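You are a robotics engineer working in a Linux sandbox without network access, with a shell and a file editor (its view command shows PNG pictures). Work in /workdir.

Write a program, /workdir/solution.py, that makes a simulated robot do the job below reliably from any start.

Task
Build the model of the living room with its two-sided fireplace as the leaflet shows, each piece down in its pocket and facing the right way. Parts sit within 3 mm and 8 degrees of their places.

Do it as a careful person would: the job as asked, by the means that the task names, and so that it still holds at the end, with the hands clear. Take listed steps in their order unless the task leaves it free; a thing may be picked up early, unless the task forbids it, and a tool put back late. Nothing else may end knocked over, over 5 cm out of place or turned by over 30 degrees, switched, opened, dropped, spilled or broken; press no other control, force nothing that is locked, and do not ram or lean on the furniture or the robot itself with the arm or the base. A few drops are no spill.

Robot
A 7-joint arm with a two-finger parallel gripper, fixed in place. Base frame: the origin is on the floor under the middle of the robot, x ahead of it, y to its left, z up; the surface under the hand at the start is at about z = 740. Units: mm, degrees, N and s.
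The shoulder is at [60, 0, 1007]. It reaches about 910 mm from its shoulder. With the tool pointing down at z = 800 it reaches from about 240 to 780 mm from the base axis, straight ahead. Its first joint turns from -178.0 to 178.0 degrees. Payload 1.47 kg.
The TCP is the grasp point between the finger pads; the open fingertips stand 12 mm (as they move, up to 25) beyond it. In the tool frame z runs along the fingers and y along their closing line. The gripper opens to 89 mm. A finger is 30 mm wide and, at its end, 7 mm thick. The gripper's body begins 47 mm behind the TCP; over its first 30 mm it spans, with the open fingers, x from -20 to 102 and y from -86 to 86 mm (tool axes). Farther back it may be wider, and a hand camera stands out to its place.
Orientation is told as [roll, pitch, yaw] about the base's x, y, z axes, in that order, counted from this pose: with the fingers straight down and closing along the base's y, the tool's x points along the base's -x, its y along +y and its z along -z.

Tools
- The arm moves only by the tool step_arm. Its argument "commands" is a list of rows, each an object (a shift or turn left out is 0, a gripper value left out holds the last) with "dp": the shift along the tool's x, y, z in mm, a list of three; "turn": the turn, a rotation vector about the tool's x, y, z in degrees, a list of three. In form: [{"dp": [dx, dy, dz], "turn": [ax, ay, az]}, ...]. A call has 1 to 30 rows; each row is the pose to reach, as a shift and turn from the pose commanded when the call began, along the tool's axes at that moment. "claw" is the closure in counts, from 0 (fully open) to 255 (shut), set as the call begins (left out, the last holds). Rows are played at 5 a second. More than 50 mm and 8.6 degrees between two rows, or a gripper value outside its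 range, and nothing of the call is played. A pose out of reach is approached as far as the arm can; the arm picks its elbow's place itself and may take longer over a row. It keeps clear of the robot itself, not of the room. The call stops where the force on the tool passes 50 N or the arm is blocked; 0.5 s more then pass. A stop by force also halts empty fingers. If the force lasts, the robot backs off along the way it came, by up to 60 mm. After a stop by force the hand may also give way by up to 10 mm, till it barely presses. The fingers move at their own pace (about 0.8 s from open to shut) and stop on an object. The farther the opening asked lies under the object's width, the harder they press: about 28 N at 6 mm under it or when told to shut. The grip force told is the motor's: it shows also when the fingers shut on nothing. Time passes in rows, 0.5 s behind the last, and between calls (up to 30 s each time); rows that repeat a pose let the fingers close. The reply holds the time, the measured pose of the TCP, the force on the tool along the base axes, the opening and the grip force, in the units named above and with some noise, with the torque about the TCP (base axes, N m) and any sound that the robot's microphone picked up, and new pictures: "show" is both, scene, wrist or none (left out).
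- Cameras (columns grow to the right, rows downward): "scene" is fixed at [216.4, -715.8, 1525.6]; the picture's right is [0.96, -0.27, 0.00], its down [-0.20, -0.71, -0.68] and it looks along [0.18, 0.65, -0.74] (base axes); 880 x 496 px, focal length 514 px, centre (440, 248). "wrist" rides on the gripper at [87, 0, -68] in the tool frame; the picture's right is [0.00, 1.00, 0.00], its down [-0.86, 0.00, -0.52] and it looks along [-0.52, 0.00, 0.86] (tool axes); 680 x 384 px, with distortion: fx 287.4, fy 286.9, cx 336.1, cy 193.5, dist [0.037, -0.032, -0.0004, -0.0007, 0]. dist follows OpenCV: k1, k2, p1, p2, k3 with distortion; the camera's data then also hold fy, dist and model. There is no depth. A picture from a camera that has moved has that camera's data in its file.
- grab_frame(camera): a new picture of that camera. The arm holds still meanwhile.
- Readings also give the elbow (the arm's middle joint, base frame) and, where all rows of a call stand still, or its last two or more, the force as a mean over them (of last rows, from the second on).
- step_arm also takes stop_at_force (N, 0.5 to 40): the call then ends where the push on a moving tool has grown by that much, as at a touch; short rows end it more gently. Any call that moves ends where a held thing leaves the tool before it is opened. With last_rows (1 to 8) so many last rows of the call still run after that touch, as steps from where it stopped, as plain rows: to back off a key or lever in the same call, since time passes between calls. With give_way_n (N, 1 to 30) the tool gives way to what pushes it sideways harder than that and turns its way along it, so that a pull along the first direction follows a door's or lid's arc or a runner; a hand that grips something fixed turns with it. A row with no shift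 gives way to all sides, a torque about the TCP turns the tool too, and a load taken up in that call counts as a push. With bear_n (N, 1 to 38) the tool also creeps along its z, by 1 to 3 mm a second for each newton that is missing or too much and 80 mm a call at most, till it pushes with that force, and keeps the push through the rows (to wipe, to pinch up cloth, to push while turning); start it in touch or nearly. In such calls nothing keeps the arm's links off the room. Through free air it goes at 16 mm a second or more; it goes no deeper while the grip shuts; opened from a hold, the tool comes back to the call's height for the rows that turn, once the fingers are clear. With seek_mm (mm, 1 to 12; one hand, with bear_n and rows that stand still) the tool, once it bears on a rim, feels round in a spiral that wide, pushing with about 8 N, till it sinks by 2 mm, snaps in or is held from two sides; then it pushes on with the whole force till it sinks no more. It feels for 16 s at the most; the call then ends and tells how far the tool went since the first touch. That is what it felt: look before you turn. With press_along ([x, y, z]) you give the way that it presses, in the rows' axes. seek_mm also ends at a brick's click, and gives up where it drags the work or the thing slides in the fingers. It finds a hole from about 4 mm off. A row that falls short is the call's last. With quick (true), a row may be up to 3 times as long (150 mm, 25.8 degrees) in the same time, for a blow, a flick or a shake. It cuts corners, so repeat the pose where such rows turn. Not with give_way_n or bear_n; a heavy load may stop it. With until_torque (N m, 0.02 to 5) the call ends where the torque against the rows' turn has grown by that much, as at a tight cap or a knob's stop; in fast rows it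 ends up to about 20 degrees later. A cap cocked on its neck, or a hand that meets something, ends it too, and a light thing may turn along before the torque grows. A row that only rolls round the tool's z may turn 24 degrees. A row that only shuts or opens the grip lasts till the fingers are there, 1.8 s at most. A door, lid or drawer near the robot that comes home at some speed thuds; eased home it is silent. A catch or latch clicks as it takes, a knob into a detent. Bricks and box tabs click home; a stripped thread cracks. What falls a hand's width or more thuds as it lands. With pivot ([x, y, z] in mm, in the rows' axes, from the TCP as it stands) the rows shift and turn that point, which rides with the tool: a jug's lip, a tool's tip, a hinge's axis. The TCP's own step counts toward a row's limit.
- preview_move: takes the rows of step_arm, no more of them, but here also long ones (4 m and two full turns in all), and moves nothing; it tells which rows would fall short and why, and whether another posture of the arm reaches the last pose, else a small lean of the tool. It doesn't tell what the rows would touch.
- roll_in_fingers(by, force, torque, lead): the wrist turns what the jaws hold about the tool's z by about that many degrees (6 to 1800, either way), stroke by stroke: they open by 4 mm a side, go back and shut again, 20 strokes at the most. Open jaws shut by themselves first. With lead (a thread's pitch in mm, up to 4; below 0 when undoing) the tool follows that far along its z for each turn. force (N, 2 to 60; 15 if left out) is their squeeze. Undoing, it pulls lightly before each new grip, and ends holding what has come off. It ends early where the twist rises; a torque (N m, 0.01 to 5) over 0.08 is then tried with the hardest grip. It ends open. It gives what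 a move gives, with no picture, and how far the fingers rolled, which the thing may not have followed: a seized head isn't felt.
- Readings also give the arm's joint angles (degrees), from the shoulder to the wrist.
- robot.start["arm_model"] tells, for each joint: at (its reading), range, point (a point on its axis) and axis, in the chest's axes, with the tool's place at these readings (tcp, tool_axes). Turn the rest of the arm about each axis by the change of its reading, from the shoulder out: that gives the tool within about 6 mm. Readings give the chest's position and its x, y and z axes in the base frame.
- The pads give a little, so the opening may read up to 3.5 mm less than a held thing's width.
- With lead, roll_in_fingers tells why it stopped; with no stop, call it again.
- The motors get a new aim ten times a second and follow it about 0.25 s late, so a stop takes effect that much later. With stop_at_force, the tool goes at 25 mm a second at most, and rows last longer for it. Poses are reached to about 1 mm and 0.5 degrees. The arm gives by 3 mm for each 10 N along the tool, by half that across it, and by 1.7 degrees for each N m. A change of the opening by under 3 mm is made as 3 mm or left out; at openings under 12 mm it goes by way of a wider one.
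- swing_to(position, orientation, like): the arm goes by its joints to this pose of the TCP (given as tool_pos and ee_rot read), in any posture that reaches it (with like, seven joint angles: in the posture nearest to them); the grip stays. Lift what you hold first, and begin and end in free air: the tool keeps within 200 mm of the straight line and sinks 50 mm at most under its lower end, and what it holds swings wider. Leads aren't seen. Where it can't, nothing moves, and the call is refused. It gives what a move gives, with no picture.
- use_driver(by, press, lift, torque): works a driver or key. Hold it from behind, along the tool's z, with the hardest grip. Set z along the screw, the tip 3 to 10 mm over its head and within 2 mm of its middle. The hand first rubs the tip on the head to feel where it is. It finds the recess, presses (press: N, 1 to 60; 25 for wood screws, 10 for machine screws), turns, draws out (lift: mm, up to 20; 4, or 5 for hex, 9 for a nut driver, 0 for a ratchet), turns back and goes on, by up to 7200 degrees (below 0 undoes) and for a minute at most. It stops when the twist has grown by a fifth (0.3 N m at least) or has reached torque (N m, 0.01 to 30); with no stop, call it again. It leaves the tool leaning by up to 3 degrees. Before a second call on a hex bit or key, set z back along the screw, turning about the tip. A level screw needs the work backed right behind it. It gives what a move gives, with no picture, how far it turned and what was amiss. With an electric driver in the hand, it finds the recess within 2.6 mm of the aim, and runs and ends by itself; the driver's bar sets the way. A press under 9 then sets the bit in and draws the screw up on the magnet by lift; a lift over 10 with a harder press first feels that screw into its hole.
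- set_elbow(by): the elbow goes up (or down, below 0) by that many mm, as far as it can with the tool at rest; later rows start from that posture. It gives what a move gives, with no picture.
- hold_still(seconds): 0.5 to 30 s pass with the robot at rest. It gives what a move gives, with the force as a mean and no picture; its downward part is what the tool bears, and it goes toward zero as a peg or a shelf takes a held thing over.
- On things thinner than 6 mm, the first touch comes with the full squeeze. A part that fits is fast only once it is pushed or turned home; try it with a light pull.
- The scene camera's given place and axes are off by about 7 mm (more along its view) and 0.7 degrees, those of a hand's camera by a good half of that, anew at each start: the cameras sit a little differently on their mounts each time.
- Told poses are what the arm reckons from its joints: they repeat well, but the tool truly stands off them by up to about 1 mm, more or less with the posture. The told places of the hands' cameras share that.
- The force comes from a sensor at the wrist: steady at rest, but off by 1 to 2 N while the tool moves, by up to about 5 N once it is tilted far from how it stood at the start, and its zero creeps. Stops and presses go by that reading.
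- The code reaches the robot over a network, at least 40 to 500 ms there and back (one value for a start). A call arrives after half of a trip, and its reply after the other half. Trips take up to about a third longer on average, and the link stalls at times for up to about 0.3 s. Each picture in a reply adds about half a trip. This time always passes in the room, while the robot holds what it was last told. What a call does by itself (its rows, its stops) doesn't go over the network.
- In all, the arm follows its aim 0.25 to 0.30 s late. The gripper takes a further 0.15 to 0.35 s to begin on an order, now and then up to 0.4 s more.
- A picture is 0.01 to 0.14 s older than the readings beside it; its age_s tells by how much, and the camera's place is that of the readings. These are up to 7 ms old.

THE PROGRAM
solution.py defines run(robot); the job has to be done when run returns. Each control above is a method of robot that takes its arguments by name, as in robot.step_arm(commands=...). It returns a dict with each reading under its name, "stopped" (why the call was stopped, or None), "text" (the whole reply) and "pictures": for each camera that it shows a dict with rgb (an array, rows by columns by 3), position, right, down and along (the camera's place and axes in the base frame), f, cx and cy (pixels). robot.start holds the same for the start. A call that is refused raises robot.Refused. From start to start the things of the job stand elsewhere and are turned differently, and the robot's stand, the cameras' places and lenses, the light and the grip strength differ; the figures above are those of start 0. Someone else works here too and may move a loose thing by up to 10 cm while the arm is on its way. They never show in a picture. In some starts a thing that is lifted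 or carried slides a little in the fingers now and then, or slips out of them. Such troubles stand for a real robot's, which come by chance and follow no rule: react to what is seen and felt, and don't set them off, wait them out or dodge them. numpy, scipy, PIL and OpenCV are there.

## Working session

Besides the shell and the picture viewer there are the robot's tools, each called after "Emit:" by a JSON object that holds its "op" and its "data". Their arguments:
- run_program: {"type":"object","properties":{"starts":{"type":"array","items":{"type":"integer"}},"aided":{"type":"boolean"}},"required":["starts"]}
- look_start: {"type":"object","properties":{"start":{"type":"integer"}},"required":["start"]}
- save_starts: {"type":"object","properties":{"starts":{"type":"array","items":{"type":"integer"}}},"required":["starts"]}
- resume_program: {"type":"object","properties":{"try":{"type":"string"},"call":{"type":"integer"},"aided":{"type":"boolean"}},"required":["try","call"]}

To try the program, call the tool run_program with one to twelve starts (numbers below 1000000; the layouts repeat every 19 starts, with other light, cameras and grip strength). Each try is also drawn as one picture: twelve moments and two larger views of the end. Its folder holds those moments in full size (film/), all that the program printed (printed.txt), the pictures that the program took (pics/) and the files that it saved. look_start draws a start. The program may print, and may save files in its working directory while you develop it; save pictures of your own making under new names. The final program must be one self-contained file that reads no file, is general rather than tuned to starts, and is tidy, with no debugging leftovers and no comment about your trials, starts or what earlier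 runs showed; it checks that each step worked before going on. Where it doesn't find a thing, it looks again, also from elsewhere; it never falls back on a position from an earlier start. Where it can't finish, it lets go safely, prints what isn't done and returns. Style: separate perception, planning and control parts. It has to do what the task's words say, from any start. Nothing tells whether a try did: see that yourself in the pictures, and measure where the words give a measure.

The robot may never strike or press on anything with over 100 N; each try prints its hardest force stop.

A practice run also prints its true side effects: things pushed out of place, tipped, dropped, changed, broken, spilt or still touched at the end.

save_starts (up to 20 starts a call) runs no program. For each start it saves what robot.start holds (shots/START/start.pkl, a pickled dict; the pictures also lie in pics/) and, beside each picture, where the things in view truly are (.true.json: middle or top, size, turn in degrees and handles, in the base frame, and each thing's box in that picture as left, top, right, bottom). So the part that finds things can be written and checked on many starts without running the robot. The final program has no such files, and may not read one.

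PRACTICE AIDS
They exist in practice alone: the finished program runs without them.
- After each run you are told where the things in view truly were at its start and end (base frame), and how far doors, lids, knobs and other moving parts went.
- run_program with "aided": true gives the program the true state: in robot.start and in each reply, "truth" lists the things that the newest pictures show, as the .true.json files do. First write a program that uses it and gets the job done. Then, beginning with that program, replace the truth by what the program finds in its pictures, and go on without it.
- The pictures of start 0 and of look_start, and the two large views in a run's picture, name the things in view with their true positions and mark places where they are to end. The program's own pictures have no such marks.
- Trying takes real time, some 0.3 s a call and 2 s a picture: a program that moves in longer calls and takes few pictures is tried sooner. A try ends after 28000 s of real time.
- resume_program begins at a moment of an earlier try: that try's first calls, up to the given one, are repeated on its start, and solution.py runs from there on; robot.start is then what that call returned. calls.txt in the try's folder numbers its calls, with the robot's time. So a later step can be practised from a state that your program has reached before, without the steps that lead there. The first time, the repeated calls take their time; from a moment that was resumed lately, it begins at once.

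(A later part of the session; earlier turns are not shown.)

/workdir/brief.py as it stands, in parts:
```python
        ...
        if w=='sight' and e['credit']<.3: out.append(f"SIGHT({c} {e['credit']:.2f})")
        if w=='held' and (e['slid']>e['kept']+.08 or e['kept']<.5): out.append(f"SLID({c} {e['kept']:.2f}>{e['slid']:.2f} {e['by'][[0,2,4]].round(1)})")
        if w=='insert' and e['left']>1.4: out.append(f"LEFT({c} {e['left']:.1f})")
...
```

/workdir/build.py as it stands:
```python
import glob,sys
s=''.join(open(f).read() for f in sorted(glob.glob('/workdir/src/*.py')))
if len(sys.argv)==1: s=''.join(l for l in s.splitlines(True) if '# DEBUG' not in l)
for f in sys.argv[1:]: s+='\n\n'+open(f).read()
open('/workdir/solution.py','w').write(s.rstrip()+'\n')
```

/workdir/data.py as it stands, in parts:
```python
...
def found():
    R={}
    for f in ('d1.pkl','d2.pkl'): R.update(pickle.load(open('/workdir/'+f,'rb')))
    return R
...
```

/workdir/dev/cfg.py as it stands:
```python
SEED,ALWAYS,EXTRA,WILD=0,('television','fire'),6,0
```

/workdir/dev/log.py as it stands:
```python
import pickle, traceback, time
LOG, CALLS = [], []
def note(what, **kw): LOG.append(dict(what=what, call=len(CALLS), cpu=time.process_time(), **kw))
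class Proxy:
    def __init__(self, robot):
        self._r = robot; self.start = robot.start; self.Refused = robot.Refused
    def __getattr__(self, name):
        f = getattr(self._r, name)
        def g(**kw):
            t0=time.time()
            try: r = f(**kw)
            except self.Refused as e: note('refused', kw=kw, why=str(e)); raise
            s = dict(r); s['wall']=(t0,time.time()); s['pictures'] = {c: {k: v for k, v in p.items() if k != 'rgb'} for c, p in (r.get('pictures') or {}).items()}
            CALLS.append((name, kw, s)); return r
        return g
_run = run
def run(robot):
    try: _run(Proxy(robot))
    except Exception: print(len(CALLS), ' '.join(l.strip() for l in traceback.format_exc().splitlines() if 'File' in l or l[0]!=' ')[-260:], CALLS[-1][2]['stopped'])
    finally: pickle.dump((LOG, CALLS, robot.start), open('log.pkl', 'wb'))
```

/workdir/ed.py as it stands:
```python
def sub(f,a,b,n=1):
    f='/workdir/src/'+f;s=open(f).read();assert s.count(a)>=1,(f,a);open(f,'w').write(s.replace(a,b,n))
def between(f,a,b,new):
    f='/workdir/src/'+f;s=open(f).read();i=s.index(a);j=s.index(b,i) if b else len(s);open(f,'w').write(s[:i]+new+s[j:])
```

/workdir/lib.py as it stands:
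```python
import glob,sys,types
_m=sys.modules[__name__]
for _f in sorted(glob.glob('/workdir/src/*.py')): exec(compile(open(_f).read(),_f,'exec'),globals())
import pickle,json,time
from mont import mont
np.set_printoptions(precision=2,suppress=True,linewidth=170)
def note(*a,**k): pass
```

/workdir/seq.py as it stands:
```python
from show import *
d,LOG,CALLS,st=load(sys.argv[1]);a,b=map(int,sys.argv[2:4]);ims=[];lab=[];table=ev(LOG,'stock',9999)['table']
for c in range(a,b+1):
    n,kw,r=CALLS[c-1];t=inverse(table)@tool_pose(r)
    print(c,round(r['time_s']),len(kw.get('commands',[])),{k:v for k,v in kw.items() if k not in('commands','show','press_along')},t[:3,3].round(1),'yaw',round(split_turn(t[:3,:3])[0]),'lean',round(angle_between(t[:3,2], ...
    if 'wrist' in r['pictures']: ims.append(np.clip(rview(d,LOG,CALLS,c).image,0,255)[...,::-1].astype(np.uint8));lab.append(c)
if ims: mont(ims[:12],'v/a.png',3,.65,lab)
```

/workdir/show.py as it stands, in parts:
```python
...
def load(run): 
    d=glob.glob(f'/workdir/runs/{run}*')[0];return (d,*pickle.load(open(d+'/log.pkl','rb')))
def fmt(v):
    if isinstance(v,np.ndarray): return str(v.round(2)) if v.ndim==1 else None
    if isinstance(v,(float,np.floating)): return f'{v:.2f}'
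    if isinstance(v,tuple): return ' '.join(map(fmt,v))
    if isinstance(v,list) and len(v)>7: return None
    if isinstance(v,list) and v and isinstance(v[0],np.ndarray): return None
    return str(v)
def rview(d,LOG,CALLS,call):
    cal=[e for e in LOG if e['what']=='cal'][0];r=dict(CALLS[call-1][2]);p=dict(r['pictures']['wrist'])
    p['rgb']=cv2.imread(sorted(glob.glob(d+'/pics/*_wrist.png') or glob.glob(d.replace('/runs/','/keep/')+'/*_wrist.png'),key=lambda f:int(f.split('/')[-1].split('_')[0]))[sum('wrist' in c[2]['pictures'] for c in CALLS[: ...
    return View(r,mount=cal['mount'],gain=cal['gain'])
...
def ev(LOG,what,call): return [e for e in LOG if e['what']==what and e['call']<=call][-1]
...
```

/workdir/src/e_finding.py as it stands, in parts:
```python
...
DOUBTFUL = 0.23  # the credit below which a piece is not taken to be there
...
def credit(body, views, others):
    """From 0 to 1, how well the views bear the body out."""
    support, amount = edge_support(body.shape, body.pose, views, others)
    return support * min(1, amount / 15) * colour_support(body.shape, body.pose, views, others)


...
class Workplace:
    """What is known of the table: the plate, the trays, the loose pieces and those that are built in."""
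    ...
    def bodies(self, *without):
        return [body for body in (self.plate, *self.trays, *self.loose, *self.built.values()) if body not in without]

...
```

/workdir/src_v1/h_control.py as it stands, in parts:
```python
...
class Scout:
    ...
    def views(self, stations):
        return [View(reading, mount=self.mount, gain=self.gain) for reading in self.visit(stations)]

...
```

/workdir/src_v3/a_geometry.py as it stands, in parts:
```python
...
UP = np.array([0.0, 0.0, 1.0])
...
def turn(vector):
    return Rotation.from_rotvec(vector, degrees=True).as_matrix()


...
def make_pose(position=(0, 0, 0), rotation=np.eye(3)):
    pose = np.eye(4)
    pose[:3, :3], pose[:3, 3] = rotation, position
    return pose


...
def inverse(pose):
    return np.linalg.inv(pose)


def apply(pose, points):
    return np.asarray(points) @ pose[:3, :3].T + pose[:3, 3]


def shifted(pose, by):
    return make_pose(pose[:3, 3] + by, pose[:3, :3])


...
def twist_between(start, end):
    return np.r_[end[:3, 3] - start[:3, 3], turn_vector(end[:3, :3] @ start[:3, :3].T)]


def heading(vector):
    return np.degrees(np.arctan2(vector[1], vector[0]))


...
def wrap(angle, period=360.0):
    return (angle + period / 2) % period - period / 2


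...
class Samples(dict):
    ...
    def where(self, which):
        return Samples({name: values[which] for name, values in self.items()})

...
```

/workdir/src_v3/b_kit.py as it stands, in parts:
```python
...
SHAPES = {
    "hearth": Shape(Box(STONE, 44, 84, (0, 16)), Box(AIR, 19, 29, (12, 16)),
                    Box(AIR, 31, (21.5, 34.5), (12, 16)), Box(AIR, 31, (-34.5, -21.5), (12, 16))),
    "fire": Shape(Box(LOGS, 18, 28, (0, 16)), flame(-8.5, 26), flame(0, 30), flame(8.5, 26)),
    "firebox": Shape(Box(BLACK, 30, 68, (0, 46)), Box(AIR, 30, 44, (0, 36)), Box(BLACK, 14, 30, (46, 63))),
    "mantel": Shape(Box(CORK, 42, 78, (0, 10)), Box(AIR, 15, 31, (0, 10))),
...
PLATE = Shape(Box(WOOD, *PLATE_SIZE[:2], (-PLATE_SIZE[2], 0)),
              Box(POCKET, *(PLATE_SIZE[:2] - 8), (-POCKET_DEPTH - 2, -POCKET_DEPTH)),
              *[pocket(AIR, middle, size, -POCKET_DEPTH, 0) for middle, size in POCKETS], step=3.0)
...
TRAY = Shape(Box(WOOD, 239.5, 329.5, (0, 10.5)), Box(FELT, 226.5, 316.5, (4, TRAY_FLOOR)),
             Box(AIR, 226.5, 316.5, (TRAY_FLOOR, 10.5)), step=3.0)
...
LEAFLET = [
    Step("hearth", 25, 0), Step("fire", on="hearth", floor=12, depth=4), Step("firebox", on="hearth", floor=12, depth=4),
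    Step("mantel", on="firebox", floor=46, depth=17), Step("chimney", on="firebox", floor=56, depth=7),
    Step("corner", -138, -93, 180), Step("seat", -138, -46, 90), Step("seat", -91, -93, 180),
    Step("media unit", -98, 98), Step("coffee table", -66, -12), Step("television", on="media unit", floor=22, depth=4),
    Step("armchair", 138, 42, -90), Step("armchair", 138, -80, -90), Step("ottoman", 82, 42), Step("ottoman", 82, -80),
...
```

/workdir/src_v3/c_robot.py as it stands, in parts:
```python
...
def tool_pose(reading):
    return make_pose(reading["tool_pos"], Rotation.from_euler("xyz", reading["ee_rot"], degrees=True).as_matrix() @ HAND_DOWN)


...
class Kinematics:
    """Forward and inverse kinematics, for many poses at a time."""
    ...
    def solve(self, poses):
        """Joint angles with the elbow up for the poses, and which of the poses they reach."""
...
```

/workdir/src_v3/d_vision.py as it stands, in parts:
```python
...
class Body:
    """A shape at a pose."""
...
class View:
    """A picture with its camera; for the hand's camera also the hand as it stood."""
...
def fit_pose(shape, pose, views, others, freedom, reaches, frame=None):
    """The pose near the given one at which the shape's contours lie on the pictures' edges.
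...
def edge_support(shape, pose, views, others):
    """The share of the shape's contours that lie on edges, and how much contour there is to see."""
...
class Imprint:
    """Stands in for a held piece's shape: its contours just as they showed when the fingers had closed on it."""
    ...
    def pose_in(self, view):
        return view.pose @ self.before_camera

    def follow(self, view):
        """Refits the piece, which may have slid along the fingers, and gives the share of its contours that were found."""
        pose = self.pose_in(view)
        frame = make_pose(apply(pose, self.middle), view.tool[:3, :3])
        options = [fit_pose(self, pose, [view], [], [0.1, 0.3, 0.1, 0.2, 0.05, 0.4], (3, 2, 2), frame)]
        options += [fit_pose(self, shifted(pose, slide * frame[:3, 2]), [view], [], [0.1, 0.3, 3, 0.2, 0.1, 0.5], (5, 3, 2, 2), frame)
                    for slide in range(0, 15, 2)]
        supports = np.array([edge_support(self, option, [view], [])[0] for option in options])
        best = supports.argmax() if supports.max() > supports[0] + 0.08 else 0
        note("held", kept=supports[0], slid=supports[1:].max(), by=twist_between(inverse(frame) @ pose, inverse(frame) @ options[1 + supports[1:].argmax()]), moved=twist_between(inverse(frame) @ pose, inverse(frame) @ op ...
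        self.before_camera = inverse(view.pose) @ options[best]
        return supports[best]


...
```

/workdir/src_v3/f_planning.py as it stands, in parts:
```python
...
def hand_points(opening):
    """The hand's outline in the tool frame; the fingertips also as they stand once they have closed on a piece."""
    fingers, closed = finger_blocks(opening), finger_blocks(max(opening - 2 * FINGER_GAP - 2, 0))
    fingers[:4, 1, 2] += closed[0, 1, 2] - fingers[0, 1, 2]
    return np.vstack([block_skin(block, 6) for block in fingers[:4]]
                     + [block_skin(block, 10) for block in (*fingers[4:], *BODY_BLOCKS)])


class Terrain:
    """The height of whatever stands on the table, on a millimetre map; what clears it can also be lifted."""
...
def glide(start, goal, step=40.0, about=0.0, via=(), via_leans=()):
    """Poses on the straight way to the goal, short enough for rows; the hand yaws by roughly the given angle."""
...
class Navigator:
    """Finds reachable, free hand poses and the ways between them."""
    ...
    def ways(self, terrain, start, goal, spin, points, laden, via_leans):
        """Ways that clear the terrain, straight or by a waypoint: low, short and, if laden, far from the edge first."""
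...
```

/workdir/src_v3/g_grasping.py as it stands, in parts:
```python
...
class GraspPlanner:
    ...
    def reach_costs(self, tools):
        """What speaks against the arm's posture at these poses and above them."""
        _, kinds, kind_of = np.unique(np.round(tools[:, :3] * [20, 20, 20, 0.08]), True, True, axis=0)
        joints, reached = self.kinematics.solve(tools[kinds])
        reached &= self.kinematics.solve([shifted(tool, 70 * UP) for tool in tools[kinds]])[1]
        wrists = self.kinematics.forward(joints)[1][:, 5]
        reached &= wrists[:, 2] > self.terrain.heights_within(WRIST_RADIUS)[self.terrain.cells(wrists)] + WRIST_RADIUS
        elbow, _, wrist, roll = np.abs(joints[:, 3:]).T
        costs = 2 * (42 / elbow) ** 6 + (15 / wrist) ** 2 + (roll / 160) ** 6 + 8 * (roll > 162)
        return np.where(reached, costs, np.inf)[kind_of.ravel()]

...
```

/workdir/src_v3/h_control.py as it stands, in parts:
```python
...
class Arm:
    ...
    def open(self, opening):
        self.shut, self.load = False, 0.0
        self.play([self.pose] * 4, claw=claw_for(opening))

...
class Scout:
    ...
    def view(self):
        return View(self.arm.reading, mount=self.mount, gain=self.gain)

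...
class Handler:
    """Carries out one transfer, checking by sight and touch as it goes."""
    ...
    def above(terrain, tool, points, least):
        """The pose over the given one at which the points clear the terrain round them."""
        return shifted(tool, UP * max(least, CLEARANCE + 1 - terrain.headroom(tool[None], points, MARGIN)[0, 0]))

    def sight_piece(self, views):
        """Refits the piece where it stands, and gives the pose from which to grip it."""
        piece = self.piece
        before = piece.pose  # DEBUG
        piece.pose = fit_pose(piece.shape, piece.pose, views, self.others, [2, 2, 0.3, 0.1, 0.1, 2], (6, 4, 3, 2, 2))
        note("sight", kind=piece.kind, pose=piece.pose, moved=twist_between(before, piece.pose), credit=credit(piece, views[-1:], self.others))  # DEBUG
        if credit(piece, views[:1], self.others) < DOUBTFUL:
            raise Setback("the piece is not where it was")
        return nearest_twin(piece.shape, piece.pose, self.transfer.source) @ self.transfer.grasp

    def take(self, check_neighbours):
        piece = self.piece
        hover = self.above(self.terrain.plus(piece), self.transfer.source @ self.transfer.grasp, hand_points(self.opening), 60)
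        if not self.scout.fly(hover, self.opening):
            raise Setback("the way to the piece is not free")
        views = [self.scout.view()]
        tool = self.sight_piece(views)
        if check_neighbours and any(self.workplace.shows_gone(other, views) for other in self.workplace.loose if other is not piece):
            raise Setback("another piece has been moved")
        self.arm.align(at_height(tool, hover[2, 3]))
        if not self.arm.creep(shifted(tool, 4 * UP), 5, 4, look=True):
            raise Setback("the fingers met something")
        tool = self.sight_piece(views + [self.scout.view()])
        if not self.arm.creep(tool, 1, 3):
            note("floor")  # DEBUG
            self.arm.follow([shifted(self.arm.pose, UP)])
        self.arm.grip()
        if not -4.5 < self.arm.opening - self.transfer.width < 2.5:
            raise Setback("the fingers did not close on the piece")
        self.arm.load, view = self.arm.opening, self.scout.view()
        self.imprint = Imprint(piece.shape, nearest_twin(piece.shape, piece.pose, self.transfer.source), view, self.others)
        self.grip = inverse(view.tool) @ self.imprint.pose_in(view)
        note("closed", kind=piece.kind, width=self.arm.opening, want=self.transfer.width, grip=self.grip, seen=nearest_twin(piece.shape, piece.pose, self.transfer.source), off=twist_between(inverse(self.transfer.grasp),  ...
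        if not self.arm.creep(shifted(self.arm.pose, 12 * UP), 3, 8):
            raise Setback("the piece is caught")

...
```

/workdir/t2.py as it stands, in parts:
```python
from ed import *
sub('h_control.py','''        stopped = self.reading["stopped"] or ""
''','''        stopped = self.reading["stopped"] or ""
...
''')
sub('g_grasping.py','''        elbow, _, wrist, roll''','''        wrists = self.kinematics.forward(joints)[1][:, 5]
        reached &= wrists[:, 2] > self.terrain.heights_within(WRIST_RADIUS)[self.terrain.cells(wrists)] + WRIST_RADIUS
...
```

```bash
cd /workdir && export OMP_NUM_THREADS=1 OPENBLAS_NUM_THREADS=1 && python3 seq.py 023_start117 249 256 | cut -c1-260; python3 show.py 023_start117 250 273 plan candidate searched stock | cut -c1-200;  python3 show.py 023_start113 296 313 closed held insert place | cut -c1-220; python3 seq.py 023_start113 301 312 | cut -c1-200
```

```text
249 881 4 {'claw': 111} [132.1 -18.6  63.4] yaw -90 lean 0 w 50.4 F [-0.1, -0.3, -0.8]  []
250 885 13 {'stop_at_force': 6} [131.9 -19.3 108.5] yaw -90 lean 0 w 50.4 F [0.1, -0.1, -0.9]  []
251 893 3 {} [131.9 -19.3 108.4] yaw -90 lean 0 w 50.4 F [0.4, -0.2, -0.7]  []
252 897 14 {'stop_at_force': 8} [132.  -19.3 168.6] yaw -90 lean 0 w 50.4 F [0.5, -0.4, -0.8]  []
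253 903 19 {'claw': 0} [ 73.3 -32.5 195. ] yaw 16 lean 0 w 88.4 F [0.2, -0.3, -0.5]  []
254 907 14 {'claw': 0} [ 89.4  22.8 195.6] yaw -49 lean 2 w 88.4 F [0.5, -0.1, -0.7]  []
255 911 13 {'claw': 0} [150.9  37.8 195.7] yaw -103 lean 1 w 88.4 F [0.1, -0.3, -0.6]  []
256 914 10 {'claw': 0} [124.9 -46.3 213.6] yaw -108 lean 28 w 88.4 F [0.4, -1.1, -0.2]  []
250 plan cpu=74.21 kind=vase cost=7.89 total=32.05 final=False width=20.00 lean=2.97
259 stock cpu=75.25 loose=[('plant', array([[ -0.77,  -0.63,  -0.  , 337.17],
       [  0.63,  -0.77,  -0.  , 622.92],
       [ -0.  ,  -0.  ,   1.  , 745.31],
       [  0.  ,   0.  ,   0.  ,   1.  ]])), ('lamp', array([[ -0.77,  -0.64,   0.  , 765.31],
       [  0.64,  -0.77,   0.  , 103.97],
       [ -0.  ,   0.  ,   1.  , 745.31],
       [  0.  ,   0.  ,   0.  ,   1.  ]])), ('window', array([[  0.77,   0.63,  -0.  , 748.05],
       [ -0.63,   0.77,  -0.  , 309.25],
       [ -0.  ,   0.  ,   1.  , 745.27],
       [  0.  ,   0.  ,   0.  ,   1.  ]]))] missing=['vase']
259 searched cpu=79.94 missing=['vase']
273 stock cpu=81.76 loose=[('plant', array([[ -0.77,  -0.63,  -0.  , 337.17],
       [  0.63,  -0.77,  -0.  , 622.92],
       [ -0.  ,  -0.  ,   1.  , 745.31],
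       [  0.  ,   0.  ,   0.  ,   1.  ]])), ('lamp', array([[ -0.77,  -0.64,   0.  , 765.31],
       [  0.64,  -0.77,   0.  , 103.97],
       [ -0.  ,   0.  ,   1.  , 745.31],
       [  0.  ,   0.  ,   0.  ,   1.  ]])), ('window', array([[  0.77,   0.63,  -0.  , 748.17],
       [ -0.63,   0.77,  -0.  , 309.31],
       [  0.  ,   0.  ,   1.  , 745.19],
       [  0.  ,   0.  ,   0.  ,   1.  ]]))] missing=['vase']
273 stock cpu=81.89 loose=[('plant', array([[ -0.77,  -0.63,  -0.  , 337.21],
       [  0.63,  -0.77,  -0.  , 622.86],
       [ -0.  ,  -0.  ,   1.  , 745.3 ],
       [  0.  ,   0.  ,   0.  ,   1.  ]])), ('lamp', array([[ -0.77,  -0.64,   0.  , 765.31],
       [  0.64,  -0.77,   0.  , 103.97],
       [ -0.  ,   0.  ,   1.  , 745.31],
       [  0.  ,   0.  ,   0.  ,   1.  ]])), ('window', array([[  0.77,   0.63,  -0.  , 748.17],
       [ -0.63,   0.77,  -0.  , 309.31],
       [  0.  ,   0.  ,   1.  , 745.19],
       [  0.  ,   0.  ,   0.  ,   1.  ]]))] missing=['vase']
273 candidate cpu=84.90 kind=vase first=0.50 credit=0.77 tumbled=False support=0.87 taken=False
273 candidate cpu=93.32 kind=vase first=0.78 credit=0.78 tumbled=True support=0.87 taken=True
273 searched cpu=93.34 missing=[]
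273 plan cpu=100.15 kind=vase cost=9.38 total=33.54 final=False width=20.00 lean=16.33
300 closed cpu=56.05 kind=window width=9.90 want=10.00 off=[ 0.07  0.63  0.64 -0.16  0.19 -0.13] marks=209
302 held cpu=56.18 kept=0.67 slid=0.96 by=[-0.    0.18  7.06 -0.16  0.   -0.06] moved=[-0.    0.18  7.06 -0.16  0.   -0.06]
302 place cpu=56.21 moved=[ 0.1   0.15  0.   -0.04  0.01  0.07] support=0.88 237.72
304 held cpu=56.28 kept=0.96 slid=0.96 by=[ 0.    0.08  0.31 -0.06  0.   -0.  ] moved=[ 0.    0.02  0.   -0.04 -0.    0.01]
304 place cpu=56.31 moved=[-0.05  0.06  0.07 -0.03  0.03  0.  ] support=0.94 208.12
310 insert cpu=56.34 kind=window first=2.69 left=1.59 err=[ 0.15  0.55  6.69  0.04  0.17 -0.06] force=[-0.3, -1.1, 3.8]
301 830 6 {'stop_at_force': 8} [249.  128.   83.4] yaw 177 lean 15 w 9.9 F [0.1, -0.9, -1.5]  []
302 834 13 {} [ 93.9 108.5 106.7] yaw 180 lean 15 w 9.9 F [0.3, -0.8, -1.3]  []
303 835 2 {} [ 91.5 108.5 107.2] yaw 180 lean 15 w 9.9 F [0.1, -0.8, -1.2]  []
304 837 6 {'stop_at_force': 4} [ 91.8 107.6  96.5] yaw 180 lean 15 w 9.9 F [0.0, -0.9, -1.3]  []
305 838 2 {} [ 92.1 109.1  96.1] yaw 180 lean 15 w 9.9 F [0.1, -0.6, -1.1]  []
306 839 2 {} [ 91.8 107.7  96.9] yaw -180 lean 15 w 9.9 F [0.2, -0.4, -1.3]  []
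307 840 2 {} [ 91.5 108.7  95.5] yaw 180 lean 15 w 9.9 F [0.1, -0.8, -1.1]  []
308 842 17 {'stop_at_force': 2.5} [ 91.9 108.1  91.5] yaw 180 lean 15 w 9.9 F [0.6, -0.9, -0.6] stopped in row 9: the force on the tool changed by as much as was asked; the commanded pose now lies on 
309 846 12 {'bear_n': 5, 'give_way_n': 1} [ 92.7 108.7  90.4] yaw 180 lean 14 w 9.9 F [-0.5, -1.3, 3.8]  []
310 846 1 {} [ 92.7 108.7  90.4] yaw 180 lean 14 w 9.9 F [-0.3, -1.1, 3.8]  []
311 849 4 {'claw': 198} [ 92.8 108.6  90.4] yaw 180 lean 14 w 20.4 F [0.4, -0.8, -0.5]  []
312 852 13 {'stop_at_force': 6} [ 91.8 108.4 133. ] yaw 180 lean 14 w 20.4 F [0.2, -0.6, -0.8]  []
```

```bash
cd /workdir && export OMP_NUM_THREADS=1 OPENBLAS_NUM_THREADS=1 && sed -i "s/    if isinstance(v,list) and len(v)>7: return None/    if isinstance(v,list) and (len(v)>7 or v and isinstance(v[0],tuple)): return None/" show.py && cat > slides.py <<'E'
from show import *
for f in sorted(glob.glob('runs/0*/log.pkl')):
    run=f.split('/')[1]
    if run<sys.argv[1] or not (glob.glob(f'keep/{run}') or glob.glob(f'runs/{run}/pics')): continue
    d,LOG,CALLS,st=load(run)
    for e in LOG:
        if e['what']=='held' and (e['slid']>e['kept']+.08 or e['kept']<.55):
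            p=ev(LOG,'plan',e['call']);c=ev(LOG,'closed',e['call'])
            if [x for x in LOG if x['what']=='held' and c['call']<x['call']<e['call'] and x['kept']<.55]: continue
            v0,v=rview(d,LOG,CALLS,c['call']),rview(d,LOG,CALLS,e['call']);I=Imprint(SHAPES[c['kind']],c['seen'],v0,[]);pose=I.pose_in(v)
            fr=make_pose(apply(pose,I.middle),v.tool[:3,:3])
            opts=[fit_pose(I,shifted(pose,x*fr[:3,0]+z*fr[:3,2]),[v],[],[3,.3,3,.2,1,.5],(3,2,2,2),fr) for x in range(-6,7,2) for z in range(-4,13,2)]
            s=[edge_support(I,o,[v],[])[0] for o in opts];b=opts[np.argmax(s)]
            print(run[:3],run[9:],e['call'],c['kind'],'g',(v.tool[:3,:3].T@-UP).round(2)[[0,2]],f"{e['kept']:.2f}>{e['slid']:.2f}",e['by'][2].round(1),'| free',f'{max(s):.2f}',twist_between(inverse(fr)@pose,inverse(fr)@b).round(1)[[0,2,4]],flush=True)
E
python3 slides.py 018
```

```text
018 2 146 seat g [0. 1.] 0.18>0.54 1.8 | free 0.58 [0.  1.8 0.7]
018 2 237 armchair g [0. 1.] 0.35>0.75 2.5 | free 0.77 [ 0.3  2.2 -0. ]
018 2 364 lamp g [0. 1.] 0.40>0.83 2.5 | free 0.84 [0.3 2.2 0.2]
018 36 50 fire g [0.01 1.  ] 0.55>0.55 -0.0 | free 0.56 [ 0.7 -0.7  0.1]
018 36 76 mantel g [-0.01  1.  ] 0.27>0.89 2.3 | free 0.90 [-0.3  2.5  0.1]
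018 36 276 vase g [-0.38  0.93] 0.16>0.69 3.8 | free 0.77 [-1.6  5.5  0.9]
018 36 311 window g [-0.02  1.  ] 0.09>0.09 -0.7 | free 0.21 [-5.6 -4.5  0.1]
018 36 331 coffee table g [0. 1.] 0.37>0.47 -0.9 | free 0.63 [ 0.4 -2.3 -1.6]
018 8 254 television g [0.01 1.  ] 0.40>0.62 5.7 | free 0.63 [ 0.2  5.3 -0. ]
018 8 267 armchair g [-0.01  1.  ] 0.27>0.72 5.9 | free 0.73 [0.3 5.9 0.4]
018 8 308 ottoman g [0.01 1.  ] 0.10>0.77 -2.0 | free 0.77 [-0.3 -1.7  0.1]
018 8 319 pedestal g [-0.  1.] 0.55>0.55 -0.0 | free 0.55 [ 0.1 -0.2  0. ]
020 0 66 fire g [-0.  1.] 0.55>0.55 -0.0 | free 0.56 [ 0.9 -0.8  0.3]
020 4 193 seat g [-0.  1.] 0.53>0.53 0.0 | free 0.53 [ 0.2 -0.1 -0.1]
020 4 210 seat g [0. 1.] 0.54>0.54 0.0 | free 0.55 [-0.1  0.1 -0. ]
020 7 94 fire g [0. 1.] 0.55>0.55 -0.1 | free 0.55 [ 0.1 -0.2 -0.1]
022 101 63 fire g [-0.  1.] 0.53>0.52 0.0 | free 0.53 [-0.8  0.8  0. ]
022 103 54 fire g [-0.01  1.  ] 0.55>0.55 0.1 | free 0.56 [-0.5  0.7  0.3]
022 103 180 television g [-0.  1.] 0.48>0.64 4.6 | free 0.66 [-0.1  4.7 -0.3]
022 103 255 ottoman g [0.01 1.  ] 0.07>0.81 -2.4 | free 0.82 [-0.4 -2.1  0.1]
022 103 267 pedestal g [-0.  1.] 0.16>0.22 4.8 | free 0.76 [ 0.2 -5.1  0.3]
022 105 242 pedestal g [0. 1.] 0.54>0.54 0.0 | free 0.54 [0.  0.  0.1]
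023 107 119 seat g [0. 1.] 0.53>0.53 -0.1 | free 0.54 [ 0.3 -0.2 -0.2]
023 107 131 seat g [0.01 1.  ] 0.53>0.54 -0.2 | free 0.56 [-1.2  0.1 -0.7]
023 107 251 vase g [-0.  1.] 0.54>0.54 -0.0 | free 0.55 [ 0.7 -0.6  0.1]
023 108 62 firebox g [0.01 1.  ] 0.20>0.79 4.3 | free 0.81 [-0.2  4.2 -0.4]
023 108 108 corner g [0. 1.] 0.30>0.76 2.0 | free 0.78 [-0.7  2.4 -0.7]
023 108 122 seat g [-0.01  1.  ] 0.53>0.54 0.0 | free 0.54 [-0.2  0.2 -0.4]
023 108 170 seat g [-0.01  1.  ] 0.54>0.54 0.0 | free 0.58 [ 0.3 -0.1  0.7]
023 113 223 armchair g [0.01 1.  ] 0.35>0.76 4.8 | free 0.81 [-0.4  5.1  0.4]
023 113 302 window g [-0.26  0.97] 0.67>0.96 7.1 | free 0.97 [-2.2  6.3 -0.1]
023 114 77 firebox g [0.01 1.  ] 0.48>0.68 4.4 | free 0.70 [-0.1  4.2 -0.5]
023 114 152 seat g [0.01 1.  ] 0.52>0.52 -0.1 | free 0.53 [ 0.2 -0.1 -0.1]
023 114 267 ottoman g [0.26 0.97] 0.49>0.50 0.1 | free 0.50 [ 0.9 -1.   0. ]
023 114 277 ottoman g [0. 1.] 0.08>0.76 -1.7 | free 0.76 [ 0.1 -1.8 -0.1]
023 114 293 pedestal g [-0.01  1.  ] 0.47>0.47 -0.0 | free 0.47 [-0.   0.   0.1]
023 117 125 seat g [-0.01  1.  ] 0.55>0.55 0.0 | free 0.55 [ 0.1 -0.   0. ]
023 118 86 chimney g [0. 1.] 0.37>0.87 3.4 | free 0.87 [0.  3.4 0. ]
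023 118 140 seat g [0. 1.] 0.36>0.76 6.2 | free 0.81 [0.4 6.  1.1]
```

```bash
cd /workdir && export OMP_NUM_THREADS=1 OPENBLAS_NUM_THREADS=1 && python3 - <<'E'
from ed import *
between('d_vision.py','''        """Refits the piece, which may have slid along''','''        supports = np.array([edge_support(self''','''        """Refits the piece, which may have slid down or up between the pads, and gives the share of its contours found."""
        pose, downward = self.pose_in(view), -view.tool[2, :3]
        frame = make_pose(apply(pose, self.middle), view.tool[:3, :3] @ turn([0, heading(downward[[2, 0]]), 0]))
        options = [fit_pose(self, pose, [view], [], [0.1, 0.3, 0.1, 0.2, 0.05, 0.4], (3, 2, 2), frame)]
        options += [fit_pose(self, shifted(pose, slide * frame[:3, 2]), [view], [], [0.1, 0.3, 3, 0.2, 0.1, 0.5], (5, 3, 2, 2), frame)
                    for slide in range(-8, 15, 2)]
''')
E
cat > state.py <<'E'
from show import *
def state(run,call):
    d,LOG,CALLS,st=load(run);s=[e for e in LOG if e['what']=='stock' and e['call']>=call][0];cal=ev(LOG,'cal',999)
    W=Workplace(s['table'],Body(PLATE,s['plate'],'plate'),[Body(TRAY,q,'tray') for q in s['trays']],[Body(SHAPES[k],q,k) for k,q in s['loose']],{LEAFLET[i]:Body(SHAPES[LEAFLET[i].kind],q,LEAFLET[i].kind) for i,q in s['built']})
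    K=Kinematics(st);cam=inverse(tool_pose(st))@View(st).pose@cal['mount']
    return d,LOG,CALLS,W,K,cam,Navigator(K,W.table)
E
python3 - <<'E'
from state import *
B=[]
for d in sorted(glob.glob('runs/0[12][08]_*/log.pkl'))[1:]:
    LOG,CALLS,st=pickle.load(open(d,'rb'));n=0
    for e in LOG:
        if e['what']=='plan': n=0
        if e['what']=='sight':
            if n: B.append((round(float(e['credit']),2),e['kind']))
            n+=1
print(sorted(B)[:8])
d,LOG,CALLS,W,K,cam,N=state('023_start117',250);p=ev(LOG,'plan',250);piece=Body(SHAPES['vase'],p['source'],'vase');W.loose.append(piece)
T=Terrain(W.table,W.bodies());hover=Handler.above(T,p['source']@p['grasp'],hand_points(30),60);r=CALLS[249][2];start=tool_pose(r)
print(hover[:3,3],(p['source']@p['grasp'])[:3,3],K.solve([start,hover]),r['joint angles'])
first,last=K.solve([start,hover])[0];roll=r['joint angles'][6]
spin = (last[0] - first[0]) - (last[6] - roll - wrap(first[6] - roll));print(spin)
for way in N.ways(T,start,hover,spin,hand_points(50),False,[])[:1]:
    path = [pose for a, b in itertools.pairwise([start, *way, hover]) for pose in glide(a, b, 42)]
    j,ok=K.solve(path);print(np.c_[np.array(path)[:,:3,3],j,ok].round(0)[-6:])
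E
sed -n 40,98p src/c_robot.py
```

```text
[(0.35, 'armchair'), (0.35, 'armchair'), (0.38, 'fire'), (0.39, 'corner'), (0.39, 'plant'), (0.41, 'corner'), (0.41, 'corner'), (0.42, 'coffee table')]
[786.62  22.44 833.13] [786.62  22.44 773.13] (array([[ 30.34,  28.02,   0.  ,  99.24,  -0.17,  52.57, -20.4 ],
       [  2.36,  66.7 ,   0.  ,  35.74,  -1.97,  75.28,  40.58]]), array([ True,  True])) [30.1, 28.1, 0.3, 99.1, -0.4, 52.6, -20.2]
-88.96578198082153
[[711. 113. 860.  10.  43.   0.  73.  -2.  62.  19.   1.]
 [730.  90. 860.   8.  46.   0.  67.  -2.  65.  24.   1.]
 [749.  68. 860.   6.  51.   0.  60.  -2.  68.  30.   1.]
 [768.  45. 860.   4.  57.   0.  49.  -2.  72.  35.   1.]
 [787.  22. 860.   2.  68.   0.  30.  -2.  81.  40.   0.]
 [787.  22. 833.   2.  67.   0.  36.  -2.  75.  41.   1.]]
        model, chest = start["arm_model"], np.array(start["chest position"])
        self.reference = np.array(model["at"])
        self.limits = np.array(model["range"]) + [6, -6]
        self.limits[3, 0] = 30  # short of the stretched elbow
        self.limits[4:6] = [(-120, 120), (8, 170)]  # short of the straight wrist, where it would have to flip
        self.points, self.axes = np.array(model["point"]) + chest, unit(model["axis"])
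        self.home = make_pose(np.array(model["tcp"]) + chest, tool_pose(start)[:3, :3])
        self.shoulder = self.points[1]

    def forward(self, joints):
        """The tool poses, and each joint's point and axis, for rows of joint angles."""
        chain, points, axes = np.tile(np.eye(4), (len(joints), 1, 1)), [], []
        for point, axis, angle in zip(self.points, self.axes, np.radians(joints - self.reference).T):
            points.append(chain[:, :3, :3] @ point + chain[:, :3, 3])
            axes.append(chain[:, :3, :3] @ axis)
            cross = np.cross(np.eye(3), axis)
            link = np.tile(np.eye(4), (len(joints), 1, 1))
            link[:, :3, :3] += np.sin(angle)[:, None, None] * cross + (1 - np.cos(angle))[:, None, None] * cross @ cross
            link[:, :3, 3] = point - link[:, :3, :3] @ point
            chain = chain @ link
        return chain @ self.home, np.stack(points, 1), np.stack(axes, 1)

    def solve(self, poses):
        """Joint angles with the elbow up for the poses, and which of the poses they reach."""
        poses = np.array(poses)
        bearing = heading((poses[:, :3, 3] - self.shoulder).T)
        joints = np.tile([0.0, 15, 0, 95, 0, 65, 0], (len(poses), 1))
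        joints[:, 0] = bearing
        joints[:, 6] = wrap(bearing - np.array([split_turn(pose[:3, :3])[0] for pose in poses]) + 180)
        for _ in range(22):
            reached, points, axes = self.forward(joints)
            error = np.c_[(poses - reached)[:, :3, 3] / 300,
                          np.radians(turn_vector(poses[:, :3, :3] @ reached[:, :3, :3].transpose(0, 2, 1)))]
            jacobian = np.concatenate([np.cross(axes, reached[:, None, :3, 3] - points) / 300, axes], 2)
            jacobian[:, 2] = 0
            step = np.linalg.solve(jacobian @ jacobian.transpose(0, 2, 1) + 3e-4 * np.eye(7), jacobian @ error[..., None])
            step = np.degrees(step[..., 0])
            joints += step * np.minimum(1, 25 / np.maximum(np.abs(step).max(1, keepdims=True), 1e-9))
            joints[:, 6] = wrap(joints[:, 6])
            joints[:, :6] = np.clip(joints[:, :6], *self.limits[:6].T)
        return joints, np.linalg.norm(error, axis=1) < 2e-3


def lean_of(rotation):
    """The shortest turn that takes the hand from straight down to where it points."""
    axis = np.cross(-UP, rotation[:, 2])
    return unit(axis) * angle_between(-UP, rotation[:, 2])


def split_turn(rotation):
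    """The hand's orientation as a yaw about the vertical, followed by a lean."""
    lean = lean_of(rotation)
    return heading(-(turn(-lean) @ rotation)[:, 0]), lean


def hand_turn(yaw, lean=(0, 0, 0)):
    return turn(lean) @ turn(np.multiply.outer(yaw, UP)) @ HAND_DOWN
```

```bash
cd /workdir && export OMP_NUM_THREADS=1 OPENBLAS_NUM_THREADS=1 && python3 - <<'E'
from ed import *
sub('g_grasping.py','''        reached &= self.kinematics.solve([shifted(tool, 70 * UP) for tool in tools[kinds]])[1]
''','''        reached_above = [self.kinematics.solve([shifted(tool, rise * UP) for tool in tools[kinds]])[1] for rise in (70, 120)]
''')
sub('g_grasping.py','''+ 8 * (roll > 162)
        return np.where(reached, costs, np.inf)''','''+ 8 * (roll > 162) + 4 * ~reached_above[1]
        return np.where(reached & reached_above[0], costs, np.inf)''')
sub('h_control.py','def sight_piece(self, views):','def sight_piece(self, views, least_credit):')
sub('h_control.py','if credit(piece, views[:1], self.others) < DOUBTFUL:','if credit(piece, views[-1:], self.others) < least_credit:')
sub('h_control.py','tool = self.sight_piece(views)\n','tool = self.sight_piece(views, DOUBTFUL)\n')
sub('h_control.py','self.sight_piece(views + [self.scout.view()])','self.sight_piece(views + [self.scout.view()], DOUBTFUL / 3)')
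E
cat rests.py; (python3 rests.py 0 hearth fire firebox mantel chimney corner seat "coffee table" "media unit" > o1/r1 2>&1 & python3 rests.py 3 television armchair ottoman pedestal vase window lamp plant > o1/r2 2>&1; wait); cat o1/r1 o1/r2 | cut -c1-220
```

```text
from plan_test import *
i=int(sys.argv[1]);only=sys.argv[2:]
kin,cam,W=world(i);done=set()
for step in LEAFLET:
    b=[b for b in W.loose if b.kind==step.kind][0];p0=b.pose
    if b.kind not in done and (not only or b.kind in only):
      for rest in b.shape.rests[1:]:
        b.pose=flat_pose(*apply(p0,b.shape.middle)[:2],W.ground(p0[:3,3]),heading(p0[:3,0]))@rest;out=[];t=time.time()
        for hop in range(5):
            tr=GraspPlanner(kin,cam,W,[],b,()).toward(step)
            if not tr: out.append('NONE');break
            o=grasps(b.shape,False);gc=o.cost[np.abs(o.pose-tr.grasp).sum((1,2)).argmin()]
            if tr.step: break
            out.append(f"{tr.cost:.1f} g{gc:.1f} w{tr.width:.0f} {angle_between((tr.source@tr.grasp)[:3,2],-UP):.0f}>{angle_between((tr.target@tr.grasp)[:3,2],-UP):.0f}")
            b.pose=tr.target
        print(b.kind,rest[2,:3].round(1),' | '.join(out),f'{time.time()-t:.0f}s',flush=True)
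    done.add(b.kind);W.loose.remove(b);b.pose=W.place(step);W.built[step]=b
hearth [0. 1. 0.] 10.2 g3.9 w44 60>30 3s
hearth [-1.  0.  0.] 7.0 g2.1 w16 45>45 | 10.0 g3.9 w44 60>30 9s
hearth [ 0.  0. -1.] 11.4 g4.9 w44 60>30 | 11.2 g4.6 w44 30>60 9s
fire [0. 1. 0.] 11.8 g5.4 w18 30>60 2s
fire [-1.  0.  0.] 18.2 g8.0 w28 30>60 1s
fire [ 0.  0. -1.] 14.2 g5.8 w18 45>45 | 11.5 g5.4 w18 30>60 7s
firebox [0. 1. 0.] 13.1 g4.7 w30 45>45 5s
firebox [-1.  0.  0.] 3.2 g2.0 w68 0>0 | 7.2 g2.4 w68 45>45 17s
firebox [ 0.  0. -1.] 11.0 g2.7 w30 60>30 | 6.3 g1.9 w30 45>45 17s
mantel [0. 1. 0.] 2.4 g2.1 w10 0>0 | 14.9 g9.0 w42 45>45 13s
mantel [-1.  0.  0.] 6.9 g2.2 w10 45>45 | 14.9 g8.3 w42 60>30 12s
mantel [ 0.  0. -1.] 14.4 g7.9 w42 60>30 | 14.9 g8.3 w42 60>30 12s
chimney [0. 1. 0.] 2.0 g1.7 w32 0>0 | 6.7 g2.1 w32 45>45 21s
chimney [-1.  0.  0.] 3.1 g1.9 w64 0>0 | 7.4 g2.4 w64 45>45 17s
chimney [ 0.  0. -1.] 2.0 g1.7 w32 0>0 | 6.8 g2.1 w32 45>45 | 6.7 g2.0 w32 45>45 32s
corner [0. 1. 0.] 7.9 g2.5 w42 45>45 4s
corner [-1.  0.  0.] 8.8 g3.7 w42 45>45 3s
corner [ 0. -1.  0.] 8.7 g2.6 w42 60>30 3s
corner [1. 0. 0.] 8.0 g2.5 w42 45>45 3s
corner [ 0.  0. -1.] 7.1 g2.3 w42 45>45 | 7.4 g2.5 w42 45>45 17s
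seat [0. 1. 0.] 7.4 g2.3 w42 45>45 4s
seat [-1.  0.  0.] 9.2 g4.2 w42 45>45 2s
seat [ 0. -1.  0.] 8.5 g2.7 w42 60>30 2s
seat [1. 0. 0.] 9.4 g4.2 w42 45>45 2s
media unit [0. 1. 0.] 7.6 g2.3 w26 30>60 | 7.5 g2.3 w26 60>30 10s
media unit [-1.  0.  0.] 2.6 g2.4 w26 0>0 | 7.3 g2.9 w26 45>45 9s
media unit [ 0.  0. -1.] 8.0 g2.3 w26 30>60 | 7.3 g2.9 w26 45>45 9s
coffee table [0. 1. 0.] 10.6 g3.6 w36 45>45 4s
coffee table [-1.  0.  0.] 9.4 g3.3 w52 30>60 3s
coffee table [ 0.  0. -1.] 9.3 g3.1 w52 30>60 | 11.3 g5.2 w52 45>45 14s
television [ 0.   1.  -0.1] NONE 13s
television [-1.  0.  0.] 8.2 g2.8 w45 45>45 | 6.7 g2.1 w7 45>45 15s
television [ 0.  -1.  -0.1] 21.6 g8.3 w64 52>52 | 18.7 g11.1 w64 52>45 16s
television [1. 0. 0.] 7.9 g2.5 w45 45>45 | 6.9 g2.2 w7 45>45 15s
television [ 0.  0. -1.] 9.7 g3.5 w64 45>45 | 7.9 g3.3 w16 45>45 | 6.9 g2.3 w7 45>45 28s
armchair [0. 1. 0.] 1.9 g1.5 w36 0>0 | 6.5 g1.9 w36 45>45 20s
armchair [-1.  0.  0.] 8.5 g3.2 w38 30>60 3s
armchair [ 0. -1.  0.] 7.2 g2.4 w36 45>45 3s
armchair [1. 0. 0.] 7.7 g3.0 w38 45>45 3s
ottoman [0. 1. 0.] 13.5 g4.8 w27 30>60 3s
ottoman [ 0.  0. -1.] 11.2 g5.0 w27 60>30 | 11.4 g4.8 w27 30>60 14s
pedestal [0.  1.  0.2] 8.7 g4.7 w40 34>45 4s
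pedestal [ 0.  0. -1.] 13.3 g7.4 w28 45>56 | 8.3 g4.7 w40 34>45 19s
vase [0.  1.  0.1] 7.3 g6.0 w20 7>7 | 13.1 g7.2 w20 53>30 10s
vase [ 0.  0. -1.] 8.2 g5.9 w20 15>15 | 17.4 g10.7 w14 45>52 | 13.1 g7.2 w20 53>30 20s
window [ 0.   1.  -0.3] NONE 10s
window [-1.  0.  0.] 4.8 g3.7 w76 15>15 | 7.2 g2.9 w10 45>45 11s
window [ 0. -1.  0.] 10.7 g5.6 w26 30>60 | 7.2 g2.9 w10 45>45 11s
window [1. 0. 0.] 7.7 g2.9 w10 45>45 2s
lamp [0. 1. 0.] 13.9 g8.4 w24 30>60 4s
lamp [ 0.  0. -1.] 14.0 g8.8 w25 45>45 | 11.4 g6.0 w25 60>30 19s
plant [0. 1. 0.] 13.4 g5.2 w24 43>45 3s
plant [ 0.  0. -1.] 9.1 g2.8 w25 60>32 | 10.9 g5.2 w24 43>45 18s
```

```bash
cd /workdir && export OMP_NUM_THREADS=1 OPENBLAS_NUM_THREADS=1; echo "SEED,ALWAYS,EXTRA,WILD=1,(),7,0.6" > dev/cfg.py && python3 build.py dev/log.py dev/topple.py dev/cfg.py && python3 -c "import solution"
```

```text
(no output)
```

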